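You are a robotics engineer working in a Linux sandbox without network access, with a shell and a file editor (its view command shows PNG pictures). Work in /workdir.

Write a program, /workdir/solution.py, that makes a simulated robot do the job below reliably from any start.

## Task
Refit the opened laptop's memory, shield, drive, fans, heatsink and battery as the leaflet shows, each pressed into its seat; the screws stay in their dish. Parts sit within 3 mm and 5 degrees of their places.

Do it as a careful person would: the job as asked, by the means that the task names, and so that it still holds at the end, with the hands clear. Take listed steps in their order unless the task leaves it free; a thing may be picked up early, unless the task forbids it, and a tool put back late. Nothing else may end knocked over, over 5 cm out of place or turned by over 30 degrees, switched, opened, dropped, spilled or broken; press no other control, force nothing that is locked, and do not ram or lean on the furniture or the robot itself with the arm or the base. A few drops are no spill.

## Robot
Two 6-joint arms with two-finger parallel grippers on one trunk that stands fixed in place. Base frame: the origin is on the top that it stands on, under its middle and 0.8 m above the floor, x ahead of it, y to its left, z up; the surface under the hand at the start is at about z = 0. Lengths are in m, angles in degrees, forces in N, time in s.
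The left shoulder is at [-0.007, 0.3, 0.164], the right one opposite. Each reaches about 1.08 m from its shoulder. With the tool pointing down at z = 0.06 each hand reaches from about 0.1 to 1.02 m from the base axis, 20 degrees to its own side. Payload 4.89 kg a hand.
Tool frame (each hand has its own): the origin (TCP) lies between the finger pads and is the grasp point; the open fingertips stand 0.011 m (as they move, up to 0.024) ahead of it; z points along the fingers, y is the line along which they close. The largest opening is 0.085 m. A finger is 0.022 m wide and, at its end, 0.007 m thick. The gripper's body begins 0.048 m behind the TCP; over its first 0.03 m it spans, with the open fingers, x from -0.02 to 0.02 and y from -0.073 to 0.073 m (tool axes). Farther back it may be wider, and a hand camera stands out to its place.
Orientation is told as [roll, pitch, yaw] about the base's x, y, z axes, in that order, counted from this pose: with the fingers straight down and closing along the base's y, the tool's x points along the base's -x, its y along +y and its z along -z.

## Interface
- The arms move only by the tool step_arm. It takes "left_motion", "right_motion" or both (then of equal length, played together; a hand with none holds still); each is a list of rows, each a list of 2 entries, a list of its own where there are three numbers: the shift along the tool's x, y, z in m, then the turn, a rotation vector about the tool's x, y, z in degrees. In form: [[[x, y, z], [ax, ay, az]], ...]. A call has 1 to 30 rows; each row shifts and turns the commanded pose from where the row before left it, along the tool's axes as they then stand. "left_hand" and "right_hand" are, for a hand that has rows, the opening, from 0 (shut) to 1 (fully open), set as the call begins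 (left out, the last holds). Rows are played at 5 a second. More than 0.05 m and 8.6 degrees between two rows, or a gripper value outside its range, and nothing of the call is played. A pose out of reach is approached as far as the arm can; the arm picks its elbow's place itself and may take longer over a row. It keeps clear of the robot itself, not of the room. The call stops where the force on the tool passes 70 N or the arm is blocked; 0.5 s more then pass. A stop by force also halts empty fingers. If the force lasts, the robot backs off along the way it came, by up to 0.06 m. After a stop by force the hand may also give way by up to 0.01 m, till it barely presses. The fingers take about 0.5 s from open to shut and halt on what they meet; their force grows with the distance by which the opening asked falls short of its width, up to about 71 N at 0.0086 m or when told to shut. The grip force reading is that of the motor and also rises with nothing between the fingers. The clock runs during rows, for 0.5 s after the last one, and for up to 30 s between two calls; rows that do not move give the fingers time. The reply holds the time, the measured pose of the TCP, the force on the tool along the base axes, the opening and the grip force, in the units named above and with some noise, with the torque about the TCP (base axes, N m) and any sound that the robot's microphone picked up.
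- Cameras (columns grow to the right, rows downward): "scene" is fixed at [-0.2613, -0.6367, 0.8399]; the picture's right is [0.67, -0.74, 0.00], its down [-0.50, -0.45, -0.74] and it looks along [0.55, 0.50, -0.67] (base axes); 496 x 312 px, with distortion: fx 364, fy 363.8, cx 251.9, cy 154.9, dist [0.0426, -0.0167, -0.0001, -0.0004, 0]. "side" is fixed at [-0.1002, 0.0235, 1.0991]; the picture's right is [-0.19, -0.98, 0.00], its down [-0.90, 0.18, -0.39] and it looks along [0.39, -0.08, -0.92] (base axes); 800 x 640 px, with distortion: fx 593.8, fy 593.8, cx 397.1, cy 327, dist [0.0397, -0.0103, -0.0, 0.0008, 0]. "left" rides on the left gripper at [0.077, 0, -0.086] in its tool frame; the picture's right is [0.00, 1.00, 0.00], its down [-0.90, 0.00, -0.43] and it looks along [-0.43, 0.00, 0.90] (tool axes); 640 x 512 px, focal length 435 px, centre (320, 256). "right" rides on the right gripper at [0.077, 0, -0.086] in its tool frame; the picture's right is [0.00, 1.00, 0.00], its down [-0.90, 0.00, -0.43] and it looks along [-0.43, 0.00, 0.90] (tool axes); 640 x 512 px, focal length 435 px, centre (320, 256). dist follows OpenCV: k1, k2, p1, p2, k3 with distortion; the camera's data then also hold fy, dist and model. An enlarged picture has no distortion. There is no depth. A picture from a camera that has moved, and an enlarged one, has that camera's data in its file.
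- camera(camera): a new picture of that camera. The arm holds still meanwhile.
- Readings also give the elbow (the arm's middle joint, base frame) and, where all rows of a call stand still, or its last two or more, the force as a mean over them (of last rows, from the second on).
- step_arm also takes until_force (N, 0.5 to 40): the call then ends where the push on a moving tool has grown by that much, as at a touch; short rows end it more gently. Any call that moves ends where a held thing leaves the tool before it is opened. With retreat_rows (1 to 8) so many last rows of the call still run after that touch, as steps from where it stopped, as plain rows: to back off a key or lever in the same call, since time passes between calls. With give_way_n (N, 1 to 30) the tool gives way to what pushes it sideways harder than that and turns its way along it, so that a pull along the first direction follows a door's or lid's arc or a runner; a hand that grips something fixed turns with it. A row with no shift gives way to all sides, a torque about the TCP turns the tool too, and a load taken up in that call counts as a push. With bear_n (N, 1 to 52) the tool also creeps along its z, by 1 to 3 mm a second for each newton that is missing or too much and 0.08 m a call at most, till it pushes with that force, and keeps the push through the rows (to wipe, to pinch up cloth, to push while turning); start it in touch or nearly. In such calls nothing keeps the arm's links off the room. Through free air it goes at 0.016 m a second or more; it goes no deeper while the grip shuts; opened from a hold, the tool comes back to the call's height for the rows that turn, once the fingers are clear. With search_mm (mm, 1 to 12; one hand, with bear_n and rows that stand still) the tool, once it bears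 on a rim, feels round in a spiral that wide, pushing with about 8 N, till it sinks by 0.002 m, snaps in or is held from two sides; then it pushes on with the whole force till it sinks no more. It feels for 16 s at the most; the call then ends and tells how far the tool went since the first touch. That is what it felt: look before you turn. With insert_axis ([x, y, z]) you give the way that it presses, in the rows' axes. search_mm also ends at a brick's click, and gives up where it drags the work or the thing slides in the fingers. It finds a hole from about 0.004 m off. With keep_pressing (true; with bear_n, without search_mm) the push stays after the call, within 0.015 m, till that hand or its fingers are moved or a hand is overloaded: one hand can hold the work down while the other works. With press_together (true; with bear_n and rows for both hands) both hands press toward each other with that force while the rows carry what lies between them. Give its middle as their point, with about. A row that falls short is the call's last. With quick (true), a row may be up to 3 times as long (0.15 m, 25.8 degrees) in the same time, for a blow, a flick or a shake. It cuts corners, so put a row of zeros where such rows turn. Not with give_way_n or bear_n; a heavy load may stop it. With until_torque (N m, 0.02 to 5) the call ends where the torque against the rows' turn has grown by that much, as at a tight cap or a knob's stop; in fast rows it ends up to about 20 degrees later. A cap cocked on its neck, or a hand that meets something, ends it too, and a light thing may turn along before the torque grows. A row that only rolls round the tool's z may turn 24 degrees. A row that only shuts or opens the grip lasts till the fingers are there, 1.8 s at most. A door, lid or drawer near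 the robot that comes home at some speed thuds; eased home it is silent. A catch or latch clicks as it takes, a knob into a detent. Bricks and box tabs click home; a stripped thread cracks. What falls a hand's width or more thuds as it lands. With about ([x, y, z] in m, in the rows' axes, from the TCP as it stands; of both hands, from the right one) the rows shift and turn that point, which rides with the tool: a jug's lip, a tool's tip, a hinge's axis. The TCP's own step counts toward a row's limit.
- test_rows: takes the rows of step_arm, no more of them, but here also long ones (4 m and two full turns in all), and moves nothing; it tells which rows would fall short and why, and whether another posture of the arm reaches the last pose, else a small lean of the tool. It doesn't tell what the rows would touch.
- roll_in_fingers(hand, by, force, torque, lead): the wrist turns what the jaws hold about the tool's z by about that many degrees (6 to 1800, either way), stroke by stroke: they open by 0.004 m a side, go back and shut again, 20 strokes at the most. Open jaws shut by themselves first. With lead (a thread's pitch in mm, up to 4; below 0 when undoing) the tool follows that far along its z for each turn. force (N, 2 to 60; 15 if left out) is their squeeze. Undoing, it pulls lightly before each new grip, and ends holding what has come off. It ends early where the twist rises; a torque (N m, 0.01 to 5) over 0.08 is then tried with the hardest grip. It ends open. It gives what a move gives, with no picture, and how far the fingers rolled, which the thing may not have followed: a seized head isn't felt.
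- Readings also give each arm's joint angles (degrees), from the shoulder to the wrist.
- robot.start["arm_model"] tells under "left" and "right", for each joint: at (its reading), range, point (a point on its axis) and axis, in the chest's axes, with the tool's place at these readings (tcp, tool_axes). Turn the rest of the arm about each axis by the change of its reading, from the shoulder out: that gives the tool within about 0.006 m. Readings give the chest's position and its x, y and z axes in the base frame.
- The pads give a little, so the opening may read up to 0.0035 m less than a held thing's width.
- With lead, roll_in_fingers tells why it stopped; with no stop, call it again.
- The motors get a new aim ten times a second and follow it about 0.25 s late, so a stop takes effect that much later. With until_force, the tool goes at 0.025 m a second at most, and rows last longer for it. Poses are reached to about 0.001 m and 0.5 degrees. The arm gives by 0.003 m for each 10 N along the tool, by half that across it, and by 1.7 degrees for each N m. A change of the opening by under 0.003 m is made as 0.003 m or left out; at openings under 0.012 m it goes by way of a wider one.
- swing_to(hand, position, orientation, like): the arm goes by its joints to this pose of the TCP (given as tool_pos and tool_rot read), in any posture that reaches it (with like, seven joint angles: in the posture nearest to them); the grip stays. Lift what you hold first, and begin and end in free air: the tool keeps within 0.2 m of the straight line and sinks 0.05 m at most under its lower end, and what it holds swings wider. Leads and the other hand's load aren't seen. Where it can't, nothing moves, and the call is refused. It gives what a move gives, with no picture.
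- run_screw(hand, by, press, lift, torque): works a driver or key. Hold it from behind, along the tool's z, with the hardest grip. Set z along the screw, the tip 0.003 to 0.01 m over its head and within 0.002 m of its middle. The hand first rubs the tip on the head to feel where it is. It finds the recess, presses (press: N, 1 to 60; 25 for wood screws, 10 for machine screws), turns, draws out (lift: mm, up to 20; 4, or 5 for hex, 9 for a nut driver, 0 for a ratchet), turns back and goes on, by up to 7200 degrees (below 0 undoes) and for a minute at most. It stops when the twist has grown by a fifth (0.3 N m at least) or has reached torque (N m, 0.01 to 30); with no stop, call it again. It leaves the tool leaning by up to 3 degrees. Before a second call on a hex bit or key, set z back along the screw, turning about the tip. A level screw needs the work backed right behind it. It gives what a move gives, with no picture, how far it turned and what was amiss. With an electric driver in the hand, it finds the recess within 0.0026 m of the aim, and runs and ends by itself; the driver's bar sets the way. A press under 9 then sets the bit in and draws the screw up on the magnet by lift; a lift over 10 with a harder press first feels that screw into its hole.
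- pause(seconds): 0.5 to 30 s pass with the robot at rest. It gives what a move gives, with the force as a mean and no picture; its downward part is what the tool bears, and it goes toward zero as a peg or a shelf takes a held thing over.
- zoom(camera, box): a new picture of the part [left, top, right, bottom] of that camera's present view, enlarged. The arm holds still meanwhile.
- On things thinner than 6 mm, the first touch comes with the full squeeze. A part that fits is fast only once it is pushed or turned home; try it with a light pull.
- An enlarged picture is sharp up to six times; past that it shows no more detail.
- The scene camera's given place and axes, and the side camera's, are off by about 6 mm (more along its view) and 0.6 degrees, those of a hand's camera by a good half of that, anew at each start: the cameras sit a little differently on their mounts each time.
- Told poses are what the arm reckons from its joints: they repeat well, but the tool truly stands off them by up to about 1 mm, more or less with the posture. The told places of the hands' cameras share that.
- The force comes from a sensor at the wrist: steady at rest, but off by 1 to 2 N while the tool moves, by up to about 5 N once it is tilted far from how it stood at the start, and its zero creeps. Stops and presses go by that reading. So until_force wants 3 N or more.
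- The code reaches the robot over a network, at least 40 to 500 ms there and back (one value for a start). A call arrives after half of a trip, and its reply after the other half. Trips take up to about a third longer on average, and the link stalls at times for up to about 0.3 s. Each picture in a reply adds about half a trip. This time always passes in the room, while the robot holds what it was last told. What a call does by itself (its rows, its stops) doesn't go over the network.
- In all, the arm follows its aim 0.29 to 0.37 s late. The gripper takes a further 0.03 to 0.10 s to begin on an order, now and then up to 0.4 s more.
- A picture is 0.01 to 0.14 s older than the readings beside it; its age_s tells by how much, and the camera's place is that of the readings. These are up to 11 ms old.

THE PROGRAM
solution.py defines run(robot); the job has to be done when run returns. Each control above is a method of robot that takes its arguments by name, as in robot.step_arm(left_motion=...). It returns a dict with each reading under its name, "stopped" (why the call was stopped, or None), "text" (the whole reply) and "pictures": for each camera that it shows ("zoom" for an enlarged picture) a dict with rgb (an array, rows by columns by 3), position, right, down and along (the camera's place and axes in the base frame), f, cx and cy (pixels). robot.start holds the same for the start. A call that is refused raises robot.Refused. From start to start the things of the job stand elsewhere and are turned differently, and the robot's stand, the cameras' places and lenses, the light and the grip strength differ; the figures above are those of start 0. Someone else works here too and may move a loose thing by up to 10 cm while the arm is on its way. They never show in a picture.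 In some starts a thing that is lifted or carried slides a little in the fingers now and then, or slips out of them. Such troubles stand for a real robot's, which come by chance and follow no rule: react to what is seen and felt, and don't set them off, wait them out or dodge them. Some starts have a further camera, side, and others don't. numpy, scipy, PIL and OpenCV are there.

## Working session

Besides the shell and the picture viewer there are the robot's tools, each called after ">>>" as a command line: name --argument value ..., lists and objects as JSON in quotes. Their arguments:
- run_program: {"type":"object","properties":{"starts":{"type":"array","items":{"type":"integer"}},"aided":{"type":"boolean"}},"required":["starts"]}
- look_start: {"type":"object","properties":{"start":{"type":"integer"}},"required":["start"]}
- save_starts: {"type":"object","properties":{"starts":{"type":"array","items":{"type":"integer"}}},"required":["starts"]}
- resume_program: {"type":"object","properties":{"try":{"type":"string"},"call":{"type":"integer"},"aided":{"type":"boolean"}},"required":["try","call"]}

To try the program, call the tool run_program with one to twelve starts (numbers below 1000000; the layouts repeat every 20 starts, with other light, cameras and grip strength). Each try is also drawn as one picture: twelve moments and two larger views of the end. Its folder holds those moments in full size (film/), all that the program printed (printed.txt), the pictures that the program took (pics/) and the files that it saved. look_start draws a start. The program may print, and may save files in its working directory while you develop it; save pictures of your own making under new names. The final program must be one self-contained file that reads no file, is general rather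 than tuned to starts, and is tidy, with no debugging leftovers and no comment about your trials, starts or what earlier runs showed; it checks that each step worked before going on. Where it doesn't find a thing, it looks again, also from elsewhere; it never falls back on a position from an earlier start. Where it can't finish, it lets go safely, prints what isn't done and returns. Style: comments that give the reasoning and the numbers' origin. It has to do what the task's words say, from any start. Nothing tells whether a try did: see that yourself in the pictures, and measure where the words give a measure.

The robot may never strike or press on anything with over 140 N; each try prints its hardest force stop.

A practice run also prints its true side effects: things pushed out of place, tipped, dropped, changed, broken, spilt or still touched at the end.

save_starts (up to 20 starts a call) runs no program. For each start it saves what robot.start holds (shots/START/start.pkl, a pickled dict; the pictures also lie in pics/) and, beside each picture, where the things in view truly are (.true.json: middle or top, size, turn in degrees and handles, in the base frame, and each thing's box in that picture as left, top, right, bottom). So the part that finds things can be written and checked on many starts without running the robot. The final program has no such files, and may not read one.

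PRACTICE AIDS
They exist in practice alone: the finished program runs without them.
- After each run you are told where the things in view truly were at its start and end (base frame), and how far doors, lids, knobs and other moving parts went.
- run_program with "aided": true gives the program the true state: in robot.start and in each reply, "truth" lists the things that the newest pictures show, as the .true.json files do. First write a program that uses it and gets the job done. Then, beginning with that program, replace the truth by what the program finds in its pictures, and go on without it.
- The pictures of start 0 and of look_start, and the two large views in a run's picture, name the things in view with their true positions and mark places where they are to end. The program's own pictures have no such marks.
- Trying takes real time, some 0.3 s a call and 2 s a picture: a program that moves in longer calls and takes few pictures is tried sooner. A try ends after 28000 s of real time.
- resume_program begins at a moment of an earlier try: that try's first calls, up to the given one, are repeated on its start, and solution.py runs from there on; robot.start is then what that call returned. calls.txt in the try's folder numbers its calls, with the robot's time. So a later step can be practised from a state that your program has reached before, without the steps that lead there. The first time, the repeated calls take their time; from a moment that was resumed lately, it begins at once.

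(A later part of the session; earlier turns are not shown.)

```bash
cd /workdir && grep CYCLE runs/103_start*/log.txt | cut -c1-260; cat exp.py
```

```text
runs/103_start0/log.txt:209  429.1 CYCLE full  [y-0.43 Lx1.0 z5.8 Rx-0.9 z0.4 p-0.8] loose 1
runs/103_start0/log.txt:231  473.0 CYCLE   rub L 8 6.3 3.4 2.5 2.1 1.9 1.9 1.9 2.1 2.3  [y-0.70 Lx-1.0 z4.7 Rx-0.3 z0.5 p-0.2]
runs/103_start0/log.txt:247  512.9 CYCLE   rub L search 2.5 1.1!d): it sank and bears again, or is held from two sides; the commanded pose is now th  [-0.0008, 0.003, -0.0012] 1.2  [y0.23 Lx0.7 z1.3 Rx-0.3 z0.4 p0.1]
runs/103_start0/log.txt:265  556.9 CYCLE long0.0  [y0.44 Lx1.0 z0.9 Rx0.8 z5.2 p0.0] loose 1
runs/103_start0/log.txt:303  651.0 CYCLE   rub R 8 6.5 5.0 5.2 5.3 5.2 4.7 5.0 5.0 5.2  [y0.07 Lx-0.9 z2.9 Rx1.1 z4.7 p0.5]
runs/103_start0/log.txt:335  740.6 CYCLE   rub R search 5.1 0.4!nd): it sank and bears again, or is held from two sides; the commanded pose is now t  [-0.0037, -0.0022, -0.004] 0.6  [y-0.12 Lx-1.0 z3.6 Rx0.0 z0.3 p-0.2]
runs/103_start0/log.txt:350  774.2 CYCLE   rub L 8 1.3 -0.0 0.9  [y0.27 Lx-0.8 z3.0 Rx-0.3 z0.3 p-0.1]
runs/103_start0/log.txt:367  818.0 CYCLE long-0.4  [y0.41 Lx-0.7 z1.0 Rx2.1 z5.6 p-0.1] loose 1
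runs/103_start0/log.txt:396  902.6 CYCLE   rub R search 6.3 0.9!nd): it sank and bears again, or is held from two sides; the commanded pose is now t  [-0.0009, -0.0011, -0.0052] 1.1  [y-0.51 Lx-1.5 z3.8 Rx0.6 z0.5 p0.2]
runs/103_start0/log.txt:412  936.6 CYCLE   rub L 8 2.1 1.2 1.6 p [y-0.21 Lx-1.5 z3.5 Rx0.7 z4.2 p0.6]
runs/103_start0/log.txt:428  986.5 CYCLE   rub L search 1.6 0.0  [0.0013, 0.0004, -0.0011] 0.6  [y-0.21 Lx-0.4 z0.8 Rx0.2 z4.3 p0.7]
runs/103_start0/log.txt:439 1013.3 CYCLE   fans s 1
runs/103_start0/log.txt:464 1067.9 CYCLE long0.3  [y1.03 Lx-0.5 z1.0 Rx-0.6 z5.1 p-0.1] loose 1
runs/103_start0/log.txt:502 1165.2 CYCLE   rub R 8 6.3 6.0 6.1 5.7 5.5 5.5 5.6 5.2 5.8 p [y0.29 Lx-0.2 z2.8 Rx-1.0 z4.7 p-0.6]
runs/103_start0/log.txt:530 1250.0 CYCLE   rub R search 5.8 0.7!nd): it sank and bears again, or is held from two sides; the commanded pose is now t  [-0.0007, -0.0017, -0.0045] 1.1 p [y-0.22 Lx-0.8 z3.5 Rx-0.3 z0.4 p0.1]
runs/103_start0/log.txt:542 1278.9 CYCLE   rub L 8 1.2 -0.2 0.9  [y0.42 Lx0.3 z1.2 Rx-0.2 z0.6 p0.2]
runs/103_start0/log.txt:559 1320.3 CYCLE   fans ss 1
runs/103_start0/log.txt:582 1374.8 CYCLE long-0.4 p [y0.59 Lx-0.4 z0.8 Rx1.5 z5.2 p0.2] loose 2
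runs/103_start0/log.txt:613 1466.7 CYCLE   rub R search 6.3 0.8!nd): it sank and bears again, or is held from two sides; the commanded pose is now t  [-0.0006, -0.0025, -0.0052] 1.2 p [y-0.21 Lx-1.2 z3.6 Rx1.0 z0.2 p-0.1]
runs/103_start0/log.txt:625 1496.2 CYCLE   rub L 8 1.4 0.1 0.9  [y-0.02 Lx-1.2 z2.8 Rx0.5 z0.6 p-0.2]
runs/103_start0/log.txt:774 1814.0 CYCLE FAST False ssspspspspsp [y-0.35 Lx-1.7 z3.1 Rx0.0 z-1.0 p-0.3]
runs/103_start0/log.txt:794 1861.0 CYCLE long0.3  [y0.51 Lx-0.4 z0.8 Rx3.2 z5.3 p0.0] loose 1
runs/103_start0/log.txt:826 1950.0 CYCLE   rub R search 6.7 0.8!nd): it sank and bears again, or is held from two sides; the commanded pose is now t  [-0.0003, -0.0015, -0.0053] 1.2 p [y-0.25 Lx-1.2 z2.9 Rx0.8 z0.6 p-0.1]
runs/103_start0/log.txt:944 2198.4 CYCLE FAST True sspspsps [y-0.36 Lx-0.2 z-0.1 Rx-0.1 z-0.9 p-0.1]
runs/103_start1/log.txt:195  352.8 CYCLE full  [y-0.42 Lx-0.8 z4.1 Rx0.4 z0.1 p-0.2] loose 1
runs/103_start1/log.txt:214  387.4 CYCLE   rub L 8 3.6 3.4 3.1 2.8 2.9 3.1 3.1 3.0 3.2 ps [y-0.54 Lx-1.7 z3.9 Rx0.5 z0.3 p-0.2]
runs/103_start1/log.txt:226  421.3 CYCLE   rub L search 3.3 0.9!d): it sank and bears again, or is held from two sides; the commanded pose is now th  [-0.0041, -0.0004, -0.0018] 1.0 p [y1.36 Lx-2.8 z2.3 Rx-3.9 z5.2 p0.0]
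runs/103_start1/log.txt:233  441.3 CYCLE   fans s 1
runs/103_start1/log.txt:255  485.0 CYCLE long-0.4  [y0.64 Lx-3.2 z2.4 Rx0.0 z5.3 p0.3] loose 1
runs/103_start1/log.txt:288  562.1 CYCLE   rub R 8 6.8 4.1 1.5 1.9  [y0.34 Lx-0.3 z1.7 Rx0.2 z0.2 p0.2]
runs/103_start1/log.txt:308  602.3 CYCLE long-0.4 p [y0.43 Lx0.8 z1.7 Rx1.5 z4.0 p1.4] loose 2
runs/103_start1/log.txt:340  683.3 CYCLE   rub R search 5.7 1.3!nd): it sank and bears again, or is held from two sides; the commanded pose is now t  [0.0017, -0.0011, -0.0039] 1.4 ps [y-0.44 Lx-3.2 z3.9 Rx2.7 z0.3 p-0.2]
runs/103_start1/log.txt:353  710.2 CYCLE   rub L 8 2.4 1.7 0.7 1.2 ps [y-0.57 Lx-2.1 z1.7 Rx2.5 z4.3 p1.1]
runs/103_start1/log.txt:381  783.3 CYCLE   rub R search 5.9 1.5!nd): it sank and bears again, or is held from two sides; the commanded pose is now t  [0.0002, -0.0011, -0.0038] 1.5 p [y-0.39 Lx-2.9 z3.8 Rx2.5 z0.2 p0.1]
runs/103_start1/log.txt:397  819.9 CYCLE   fans ssp 2
runs/103_start1/log.txt:421  866.2 CYCLE long-0.4 sp [y-0.20 Lx-2.0 z3.9 Rx2.6 z4.7 p0.4] loose 2
runs/103_start1/log.txt:436  895.1 CYCLE   rub L 8 1.0 0.7 1.0 s [y0.07 Lx-1.4 z2.6 Rx2.8 z4.9 p0.2]
runs/103_start1/log.txt:464  973.1 CYCLE   rub R search 7.0 5.5!nd): it sank and bears again, or is held from two sides; the commanded pose is now t  [0.0029, -0.0026, -0.0011] 5.5  [y-0.35 Lx-1.2 z1.7 Rx4.1 z4.2 p1.2]
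runs/103_start1/log.txt:481 1011.6 CYCLE long0.3  [y-0.06 Lx-2.0 z2.6 Rx3.6 z5.0 p0.2] loose 1
runs/103_start1/log.txt:498 1050.2 CYCLE long0.3  [y0.99 Lx0.5 z1.2 Rx-0.9 z5.1 p0.2] loose 1
runs/103_start1/log.txt:531 1128.5 CYCLE   rub R 8 6.8 4.2 1.2 1.4 pp [y0.22 Lx-0.4 z1.9 Rx0.4 z0.2 p0.1]
runs/103_start1/log.txt:610 1278.8 CYCLE FAST True ssspsps [y0.05 Lx-1.2 z3.0 Rx0.3 z-0.9 p0.1]
runs/103_start12/log.txt:171  335.5 CYCLE full  [y-0.09 Lx1.4 z6.2 Rx-1.3 z0.1 p-0.7] loose 1
runs/103_start12/log.txt:183  377.9 CYCLE   rub L search 5.9 1.2  [-0.003, 0.0007, -0.0043] 1.4 p [y0.28 Lx-1.3 z3.9 Rx-6.9 z4.1 p-1.6]
runs/103_start12/log.txt:191  399.5 CYCLE   fans s 1
runs/103_start12/log.txt:213  446.1 CYCLE long0.0  [y-0.52 Lx-0.6 z4.5 Rx-0.3 z0.1 p-0.4] loose 1
runs/103_start12/log.txt:231  482.0 CYCLE   rub L 8 3.2 3.0 2.6 2.4 2.4 2.5 2.2 2.2 2.5  [y-0.74 Lx-0.3 z2.6 Rx-0.3 z0.1 p0.3]
runs/103_start12/log.txt:248  522.4 CYCLE long-0.4  [y-0.62 Lx-1.2 z4.0 Rx0.6 z0.1 p-0.2] loose 1
runs/103_start12/log.txt:261  564.9 CYCLE   rub L search 3.0 -0.7  [0.0034, -0.0043, -0.0028] -0.8  [y-0.56 Lx-0.5 z2.0 Rx0.2 z-0.0 p-0.0]
runs/103_start12/log.txt:278  605.5 CYCLE long0.3 ps [y0.42 Lx-0.6 z1.8 Rx0.8 z4.9 p0.2] loose 1
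runs/103_start12/log.txt:296  640.7 CYCLE   rub R 8 6.4 6.2 6.0 6.4 6.1 6.0 6.1 6.0 6.2  [y0.45 Lx-0.5 z1.3 Rx0.4 z5.0 p0.4]
runs/103_start12/log.txt:308  673.8 CYCLE   rub R search 6.1 0.8!d): it sank and bears again, or is held from two sides; the commanded pose is now th  [0.0019, -0.0037, -0.0051] 0.8  [y-0.35 Lx-0.6 z3.6 Rx-0.5 z0.1 p0.1]
runs/103_start12/log.txt:320  701.0 CYCLE   rub L 8 1.2 0.1 1.0  [y-0.19 Lx-0.1 z1.8 Rx-0.8 z0.1 p0.2]
runs/103_start12/log.txt:340  745.0 CYCLE long0.0 psp [y0.34 Lx-0.6 z1.9 Rx0.1 z0.1 p0.3] loose 2
runs/103_start12/log.txt:411  892.9 CYCLE FAST True spsspsps [y-0.09 Lx-0.2 z0.7 Rx-0.0 z-1.1 p-0.1]
runs/103_start14/log.txt:250  489.4 CYCLE full  [y0.44 Lx-4.2 z2.1 Rx0.5 z5.3 p0.3] loose 1
runs/103_start14/log.txt:268  531.5 CYCLE long-0.4  [y0.12 Lx-3.9 z2.5 Rx3.5 z5.8 p0.0] loose 1
runs/103_start14/log.txt:286  573.0 CYCLE long-0.4  [y0.60 Lx-4.0 z2.3 Rx-0.1 z5.3 p0.1] loose 1
runs/103_start14/log.txt:306  617.2 CYCLE long0.0  [y-0.40 Lx-1.6 z3.5 Rx0.8 z1.5 p0.1] loose 1
runs/103_start14/log.txt:319  647.3 CYCLE   rub L search 3.3 1.5!d): it sank and bears again, or is held from two sides; the commanded pose is now th  [0.0007, -0.002, -0.0016] 1.6  [y-0.24 Lx-1.3 z1.9 Rx1.0 z4.3 p1.2]
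runs/103_start14/log.txt:332  675.4 CYCLE   rub R 8 5.7 2.2 1.1 1.4  [y-0.19 Lx-1.1 z2.1 Rx1.0 z0.6 p0.4]
runs/103_start14/log.txt:350  717.7 CYCLE long-0.4 pps [y-0.28 Lx0.4 z0.7 Rx2.7 z4.6 p0.7] loose 2
runs/103_start14/log.txt:366  755.2 CYCLE   rub R search 5.6 5.0!d): it sank and bears again, or is held from two sides; the commanded pose is now th  [0.0032, 0.001, -0.0001] 5.0 s [y-0.34 Lx-1.6 z3.8 Rx4.7 z4.0 p1.7]
runs/103_start14/log.txt:378  781.7 CYCLE trouble the load shifted
runs/103_start14/log.txt:405  839.3 CYCLE long0.3  [y0.35 Lx-0.9 z5.1 Rx0.1 z0.8 p-0.6] loose 1
runs/103_start14/log.txt:426  879.6 CYCLE   rub L 8 5.3 4.9 4.8 4.6 4.5 4.5 2.8 2.6 2.7 p [y-0.47 Lx-1.7 z3.6 Rx0.6 z0.3 p0.4]
runs/103_start14/log.txt:442  927.4 CYCLE   rub L search 2.7 -1.3  [0.0017, -0.0026, -0.0037] 0.5 s [y1.28 Lx-0.5 z0.8 Rx-0.2 z5.5 p0.3]
runs/103_start14/log.txt:458  959.8 CYCLE   rub R 8 6.0 2.9 0.5 0.9 p [y0.12 Lx-1.0 z3.1 Rx0.9 z0.1 p0.5]
runs/103_start14/log.txt:475  999.3 CYCLE   fans s 1
runs/103_start2/log.txt:441  738.1 CYCLE full  [y0.64 Lx-1.6 z1.9 Rx0.1 z5.4 p0.2] loose 1
runs/103_start2/log.txt:457  777.9 CYCLE   rub R search 6.1 3.0!d): it sank and bears again, or is held from two sides; the commanded pose is now th  [0.0031, 0.0011, -0.0027] 0.8  [y-0.49 Lx-3.6 z2.0 Rx3.1 z0.6 p0.5]
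runs/103_start2/log.txt:477  819.8 CYCLE long0.0  [y0.71 Lx1.2 z0.6 Rx3.4 z5.8 p-0.0] loose 1
runs/103_start2/log.txt:495  854.9 CYCLE   rub R 8 6.1 4.7 4.8 4.7 4.8 4.6 4.7 4.9 5.2  [y0.32 Lx-0.3 z0.5 Rx1.3 z5.5 p1.2]
runs/103_start2/log.txt:511  890.4 CYCLE   rub R search 5.4 0.7!d): it sank and bears again, or is held from two sides; the commanded pose is now th  [-0.0034, 0.0001, -0.004] 1.0  [y-0.18 Lx-1.0 z2.0 Rx0.5 z0.9 p0.4]
runs/103_start2/log.txt:529  930.5 CYCLE long0.3  [y0.40 Lx-2.8 z1.7 Rx1.7 z5.7 p0.5] loose 1
runs/103_start2/log.txt:548  966.8 CYCLE   rub R 8 5.7 4.6 4.3 3.0 2.6 2.6 -0.0 0.6  [y0.07 Lx-4.7 z1.7 Rx-0.5 z0.8 p0.5]
runs/103_start2/log.txt:568 1008.9 CYCLE long0.0  [y-0.00 Lx-1.0 z1.2 Rx3.2 z5.3 p1.5] loose 1
runs/103_start2/log.txt:584 1042.5 CYCLE   rub R search 5.3 5.0!d): it sank and bears again, or is held from two sides; the commanded pose is now th  [0.0017, -0.002, 0.0002] 5.1  [y-0.27 Lx-3.0 z1.6 Rx4.0 z5.3 p1.1]
runs/103_start2/log.txt:604 1084.9 CYCLE long0.0  [y0.25 Lx-3.1 z2.0 Rx1.4 z5.5 p0.1] loose 1
runs/103_start2/log.txt:622 1119.6 CYCLE   rub R 8 5.8 4.4 2.1 0.0 0.5 p [y-0.51 Lx0.9 z3.1 Rx-1.5 z0.6 p-0.2]
runs/103_start2/log.txt:636 1165.3 CYCLE   rub L search 2.1 -0.4  [-0.0036, -0.0002, -0.0017] -0.2  [y0.15 Lx0.1 z2.4 Rx-7.4 z4.7 p-2.6]
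runs/103_start2/log.txt:651 1213.6 CYCLE   fans s 1
runs/103_start2/log.txt:666 1241.4 CYCLE trouble the heatsink is not between the fingers
runs/103_start2/log.txt:678 1267.6 CYCLE trouble the fingers find no room beside the heatsink
runs/103_start3/log.txt:209  462.4 CYCLE full  [y0.25 Lx0.4 z1.6 Rx-0.2 z0.6 p-0.0] loose 1
runs/103_start3/log.txt:227  509.0 CYCLE long0.0  [y0.72 Lx-0.5 z0.9 Rx2.0 z5.5 p0.1] loose 1
runs/103_start3/log.txt:262  602.8 CYCLE   rub R 8 6.4 6.2 5.0 1.9 0.9 1.4  [y-0.20 Lx-0.7 z2.0 Rx-0.1 z1.1 p0.2]
runs/103_start3/log.txt:279  646.7 CYCLE long0.3  [y0.41 Lx-0.7 z1.0 Rx1.9 z5.7 p-0.1] loose 1
runs/103_start3/log.txt:307  735.6 CYCLE   rub R search 6.6 1.2!nd): it sank and bears again, or is held from two sides; the commanded pose is now t  [0.0033, -0.0001, -0.0052] 1.5  [y-0.42 Lx-0.5 z1.5 Rx0.5 z0.8 p-0.0]
runs/103_start3/log.txt:327  785.1 CYCLE long-0.4 p [y0.83 Lx-0.5 z1.1 Rx0.4 z5.3 p-0.1] loose 2
runs/103_start3/log.txt:356  868.8 CYCLE   rub R 8 6.2 6.0 0.9 1.3  [y-0.23 Lx-0.3 z1.5 Rx-0.2 z0.6 p0.0]
runs/103_start3/log.txt:364  892.0 CYCLE   fans s 1
runs/103_start3/log.txt:385  943.8 CYCLE long0.3 pps [y0.34 Lx-0.4 z0.8 Rx2.5 z5.4 p0.2] loose 2
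runs/103_start3/log.txt:416 1034.7 CYCLE   rub R search 6.4 1.4!nd): it sank and bears again, or is held from two sides; the commanded pose is now t  [0.0024, -0.0012, -0.0048] 1.6  [y-1.06 Lx-0.1 z1.5 Rx4.7 z0.6 p-0.0]
runs/103_start3/log.txt:473 1163.3 CYCLE FAST False s [y-0.97 Lx-0.4 z1.2 Rx4.4 z0.9 p-0.0]
runs/103_start3/log.txt:490 1208.5 CYCLE long0.3 p [y0.31 Lx-0.5 z0.8 Rx2.3 z5.7 p0.1] loose 2
runs/103_start3/log.txt:519 1293.6 CYCLE   rub R 8 6.3 2.8 0.7 1.1  [y-0.00 Lx0.1 z1.4 Rx-1.0 z0.7 p-0.0]
runs/103_start3/log.txt:547 1356.5 CYCLE FAST True ss [y0.02 Lx0.1 z-0.0 Rx-0.1 z-0.5 p0.0]
runs/103_start4/log.txt:200  370.9 CYCLE full p [y-0.42 Lx0.3 z3.2 Rx-0.6 z0.4 p0.1] loose 2
runs/103_start4/log.txt:216  401.5 CYCLE   rub L 8 2.5 2.1 2.3 1.2 1.8 sp [y-0.68 Lx-1.1 z4.3 Rx-0.2 z0.3 p0.0]
runs/103_start4/log.txt:228  443.6 CYCLE   rub L search 2.1 -0.6  [-0.0018, 0.0075, -0.0025] 0.3  [y0.39 Lx0.7 z1.4 Rx-0.5 z0.6 p0.2]
runs/103_start4/log.txt:237  464.8 CYCLE   fans s 1
runs/103_start4/log.txt:258  509.0 CYCLE long-0.4  [y0.85 Lx-0.7 z1.5 Rx0.4 z5.2 p0.1] loose 1
runs/103_start4/log.txt:292  591.9 CYCLE   rub R 8 5.9 5.6 5.4 4.6 4.3 4.3 4.5 4.5 4.8 p [y0.15 Lx0.1 z1.0 Rx0.2 z4.6 p0.7]
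runs/103_start4/log.txt:324  672.4 CYCLE   rub R search 5.4 1.1!nd): it sank and bears again, or is held from two sides; the commanded pose is now t  [-0.0019, 0.0007, -0.0037] 1.2 ps [y-0.33 Lx-0.7 z3.1 Rx-0.0 z0.4 p0.2]
runs/103_start4/log.txt:336  698.7 CYCLE   rub L 8 1.1 -0.6 0.6  [y0.38 Lx-0.3 z1.3 Rx-0.1 z0.4 p0.3]
runs/103_start4/log.txt:344  718.9 CYCLE   fans s 1
runs/103_start4/log.txt:367  766.2 CYCLE long0.3 p [y1.09 Lx-0.2 z0.8 Rx0.3 z5.1 p0.3] loose 2
runs/103_start4/log.txt:395  847.7 CYCLE   rub R search 6.3 0.9!nd): it sank and bears again, or is held from two sides; the commanded pose is now t  [-0.0024, -0.0006, -0.0052] 1.3  [y-0.35 Lx-0.2 z1.4 Rx0.2 z0.5 p0.1]
runs/103_start4/log.txt:402  867.4 CYCLE   fans s 1
runs/103_start4/log.txt:425  915.4 CYCLE long0.0 p [y0.34 Lx0.8 z1.5 Rx-0.6 z0.3 p0.3] loose 2
runs/103_start4/log.txt:433  935.6 CYCLE   fans s 1
runs/103_start4/log.txt:455  981.5 CYCLE long0.0  [y0.85 Lx-0.4 z0.9 Rx0.0 z5.2 p0.1] loose 1
runs/103_start4/log.txt:485 1057.8 CYCLE   rub R 8 6.6 4.6 0.4 1.5 pp [y0.23 Lx0.0 z1.6 Rx0.0 z0.4 p0.0]
runs/103_start4/log.txt:529 1142.4 CYCLE FAST True sssps [y-0.02 Lx0.1 z0.1 Rx-0.1 z-0.6 p-0.0]
runs/103_start5/log.txt:209  417.5 CYCLE full  [y-0.07 Lx0.4 z1.9 Rx-0.4 z-0.1 p0.3] loose 1
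runs/103_start5/log.txt:227  461.9 CYCLE long0.0  [y0.07 Lx-0.5 z3.0 Rx1.8 z4.7 p-0.0] loose 1
runs/103_start5/log.txt:243  496.0 CYCLE   rub L 8 1.0 0.5 0.7  [y0.08 Lx0.6 z1.0 Rx-0.7 z3.9 p0.9]
runs/103_start5/log.txt:272  577.9 CYCLE   rub R search 5.1 0.4!nd): it sank and bears again, or is held from two sides; the commanded pose is now t  [-0.0017, 0.0004, -0.004] 0.9  [y-0.46 Lx-0.0 z1.8 Rx-0.4 z0.1 p0.0]
runs/103_start5/log.txt:291  622.1 CYCLE long-0.4 ps [y0.07 Lx0.6 z0.9 Rx-0.2 z4.3 p1.2] loose 1
runs/103_start5/log.txt:321  704.4 CYCLE   rub R 8 5.1 4.3 4.6 1.0 0.8 p [y-0.50 Lx-1.6 z2.6 Rx1.0 z0.1 p0.2]
runs/103_start5/log.txt:336  743.6 CYCLE   fans s 1
runs/103_start5/log.txt:358  794.2 CYCLE long-0.4  [y-0.09 Lx-0.5 z1.8 Rx1.3 z4.7 p-0.6] loose 1
runs/103_start5/log.txt:389  879.9 CYCLE   rub R search 6.4 1.0!nd): it sank and bears again, or is held from two sides; the commanded pose is now t  [-0.0009, -0.0019, -0.0049] 1.1 p [y-0.53 Lx-0.1 z2.0 Rx0.1 z0.1 p0.1]
runs/103_start5/log.txt:407  922.3 CYCLE   fans ps 2
runs/103_start5/log.txt:429  973.1 CYCLE long0.3 ps [y0.13 Lx-0.0 z1.7 Rx1.2 z4.9 p-0.4] loose 2
runs/103_start5/log.txt:463 1061.9 CYCLE   rub R 8 6.0 5.6 5.5 5.7 5.7 5.6 5.4 5.3 5.5  [y-0.46 Lx-0.9 z3.6 Rx0.0 z4.4 p-0.9]
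runs/103_start5/log.txt:475 1106.8 CYCLE   rub L search 1.2 -0.5  [0.0005, -0.0044, -0.0007] 0.5  [y0.20 Lx-1.1 z2.6 Rx0.1 z4.9 p-0.0]
runs/103_start5/log.txt:505 1188.5 CYCLE   rub R 8 6.0 3.0 0.2 1.0 p [y-0.45 Lx-0.5 z1.8 Rx0.5 z-0.0 p0.3]
runs/103_start5/log.txt:632 1457.2 CYCLE FAST False ssspspspspps [y-0.39 Lx-0.1 z0.2 Rx-0.3 z-1.2 p0.1]
runs/103_start5/log.txt:641 1478.3 CYCLE trouble the fingers find no room beside the heatsink
runs/103_start5/log.txt:656 1511.8 CYCLE trouble the fingers find no room beside the heatsink
runs/103_start7/log.txt:224  413.8 CYCLE full  [y0.86 Lx-1.6 z2.4 Rx-1.1 z5.4 p0.1] loose 1
runs/103_start7/log.txt:256  498.9 CYCLE   rub R search 6.5 1.3!nd): it sank and bears again, or is held from two sides; the commanded pose is now t  [0.0035, -0.0026, -0.0054] 1.7 ps [y-0.27 Lx-1.0 z2.5 Rx0.8 z-1.0 p0.4]
runs/103_start7/log.txt:274  539.5 CYCLE long-0.4 ps [y-0.04 Lx0.5 z1.0 Rx2.9 z5.3 p0.1] loose 1
runs/103_start7/log.txt:312  627.2 CYCLE   rub R 8 7.3 6.9 6.9 6.9 6.9 6.9 6.9 6.9 7.2  [y0.60 Lx0.4 z1.0 Rx2.1 z5.5 p0.1]
runs/103_start7/log.txt:343  720.3 CYCLE   rub R search 6.7 5.8  [-0.0018, -0.0031, -0.0005] 6.3 ps [y-0.29 Lx-0.7 z1.8 Rx1.1 z4.2 p-0.7]
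runs/103_start7/log.txt:374  799.1 CYCLE   rub R 8 6.7 6.6 6.5 6.4 1.3 2.3 p [y-0.41 Lx-0.7 z1.8 Rx0.7 z0.5 p0.0]
runs/103_start7/log.txt:396  843.9 CYCLE   fans sp 2
runs/103_start7/log.txt:421  893.7 CYCLE long0.3  [y1.15 Lx-0.5 z1.1 Rx-0.7 z5.2 p0.1] loose 2
runs/103_start7/log.txt:450  976.4 CYCLE   rub R search 7.1 1.6!nd): it sank and bears again, or is held from two sides; the commanded pose is now t  [0.0004, -0.0037, -0.005] 1.8  [y-0.34 Lx-0.2 z1.9 Rx-0.6 z0.2 p0.0]
runs/103_start7/log.txt:465 1013.6 CYCLE   fans spsp 2
runs/103_start7/log.txt:487 1059.8 CYCLE long0.0 s [y0.73 Lx0.2 z1.3 Rx0.6 z5.3 p0.1] loose 1
runs/103_start7/log.txt:521 1143.2 CYCLE   rub R 8 7.1 7.0 7.0 7.2 7.0 6.8 6.9 6.8 7.1  [y0.56 Lx-0.5 z1.8 Rx-0.8 z4.1 p-0.8]
runs/103_start7/log.txt:553 1225.3 CYCLE   rub R search 7.0 1.9!nd): it sank and bears again, or is held from two sides; the commanded pose is now t  [0.0, -0.0018, -0.0046] 2.2  [y-0.35 Lx-0.4 z1.9 Rx-0.3 z0.3 p0.0]
runs/103_start7/log.txt:560 1245.4 CYCLE   fans s 1
runs/103_start7/log.txt:583 1293.9 CYCLE long0.3 p [y0.25 Lx0.0 z1.6 Rx-0.6 z0.5 p-0.0] loose 2
runs/103_start7/log.txt:619 1363.0 CYCLE FAST True ssps [y-0.07 Lx0.2 z0.3 Rx-0.4 z-0.6 p-0.2]
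runs/103_start9/log.txt:185  359.1 CYCLE full  [y-0.26 Lx0.9 z4.9 Rx-0.7 z5.7 p-0.6] loose 1
runs/103_start9/log.txt:197  385.6 CYCLE   rub L 8 4.3 1.5 2.1  [y-0.70 Lx0.0 z3.7 Rx-1.9 z4.9 p-0.7]
runs/103_start9/log.txt:213  426.7 CYCLE   rub L search 1.8 1.4!d): it sank and bears again, or is held from two sides; the commanded pose is now th  [-0.0009, 0.0033, 0.0] 1.4  [y0.76 Lx-0.6 z3.3 Rx-9.9 z6.3 p-1.2]
runs/103_start9/log.txt:224  450.1 CYCLE trouble the heatsink does not show in the hand as it was taken
runs/103_start9/log.txt:263  525.0 CYCLE full ps [y0.20 Lx-3.1 z3.4 Rx-0.6 z6.2 p-0.8] loose 1
runs/103_start9/log.txt:277  554.3 CYCLE   rub L 8 3.3 3.2 3.1 1.4 1.4  [y1.20 Lx-4.7 z2.5 Rx-4.6 z5.6 p-0.1]
runs/103_start9/log.txt:294  593.7 CYCLE long-0.4  [y0.81 Lx-1.3 z2.5 Rx0.4 z5.4 p0.2] loose 1
runs/103_start9/log.txt:322  670.9 CYCLE   rub R search 6.9 1.3!nd): it sank and bears again, or is held from two sides; the commanded pose is now t  [-0.0013, -0.0008, -0.0054] 1.8 pps [y-0.27 Lx-1.7 z2.4 Rx0.8 z0.7 p0.1]
runs/103_start9/log.txt:330  691.2 CYCLE   fans s 1
runs/103_start9/log.txt:355  741.5 CYCLE long0.0  [y-0.22 Lx-4.1 z1.4 Rx2.7 z4.8 p1.0] loose 1
runs/103_start9/log.txt:374  784.4 CYCLE long0.0  [y0.61 Lx-2.6 z2.6 Rx0.1 z5.3 p-0.0] loose 1
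runs/103_start9/log.txt:404  861.9 CYCLE   rub R 8 6.3 3.1 0.4 1.2 p [y0.15 Lx-1.1 z2.2 Rx0.4 z0.9 p0.2]
runs/103_start9/log.txt:446  948.4 CYCLE FAST True ssps [y0.13 Lx-1.1 z2.1 Rx0.3 z-0.7 p0.1]

def dev_run(robot):
    job = Job(robot)
    H = BY['heatsink']
    def rub(end, variant):
        job.touch(H, end); arm = job.arm; out = ['%.1f' % (job.proud(H, end) * 1000)]; n0 = len(job.link.sounds)
        def note(s=None): out.append('%.1f%s' % (job.proud(H, end) * 1000, '!' + s[26:110] if s else ''))
        axes = job.laptop[:3, :3]; w = np.sign(end[1])
        if variant == 'press':
            arm.push(20); note(); arm.push(10); arm.push(2); note()
        elif variant == 'search':
            r = job.link.call('step_arm', **{arm.name + '_motion': [STILL] * 3}, search_mm=3, **arm.bearing(15)); note(r['stopped']); out.append(''.join(l.split(':')[1] for l in r['text'].split('\n') if 'went since' in l)); arm.push(2); note()
        else:
            for dx, dy in ((0, 2), (2, 0), (-4, 0), (2, -4), (2, 0), (-4, 0), (2, 2)):
                s = arm.rows([arm.row(axes @ (dx * MM / 2, w * dy * MM / 2, 0))] * 2 + [STILL] * 2, **arm.bearing(variant)); note(s)
                if job.proud(H, end) < 0.0015: break
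            arm.push(2); note()
        arm.shift(UP * 0.03, 0.005)
        views, off = job.inspect(H)
        log('CYCLE   rub', 'L' if w > 0 else 'R', variant, *out, ''.join(x[0] for x in job.link.sounds[n0:]), _state(off))
        return views, off

    job.begin()
    for part in FANS: job.refit(part)
    rng = np.random.default_rng(int(robot.start['pictures']['left']['rgb'].sum()) % 100000)
    def heard():
        s = ''.join(w[0] for w in job.link.sounds[DEV.get('h', 2):]); DEV['h'] = len(job.link.sounds); return s
    H.way = [frame((0, 0.3 * MM, 0)) @ step for step in H.way]
    variants = itertools.cycle(['search', 8][::rng.choice([-1, 1])])
    views, off = job.inspect(H)
    for cycle in range(7):
        try:
            arm, grip, hold = job.plan_carry(H, job.places[H])
            if arm is not job.arm:
                views, off = job.inspect(H); arm, grip, hold = job.plan_carry(H, job.places[H])
            if H.miss(off) > 0.008: job.place(H, job.pick(H, grip, hold, views)); out = ['full']
            else:
                aside = rng.choice([-0.4, 0, 0.3]); out = ['long%.1f' % aside]
                job.grip = grip; held = job.grasp(H, hold, views); job.taken = None
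                job.insert(H, job.sight_both(H, held)[0], [frame((0, aside * MM, 0)) @ step for step in H.way[1:]])
            views, off = job.inspect(H); log('CYCLE', *out, heard(), _state(off), 'loose', job.loose())
            for tries in range(3):
                caught = (carry(off, H.ends) - H.ends)[:, 2] > [0.0023, 0.003]
                if not caught.any() or H.miss(off) > 0.004: break
                views, off = rub(H.ends[1 if caught[1] else 0], next(variants)); heard()
            caught = (carry(off, H.ends) - H.ends)[:, 2] > [0.0023, 0.003]
            if cycle >= 4 and not caught.any():
                fast = job.fasten(H, off); views, off = job.inspect(H); log('CYCLE FAST', fast, heard(), _state(off))
                if fast: break
            elif job.loose() > 1:
                job.press_others(1, 1); log('CYCLE   fans', heard(), job.loose()); views, off = job.inspect(H)
        except Trouble as t:
            print(t); log('CYCLE trouble', t); job.recover(H); views, off = job.inspect(H)
```

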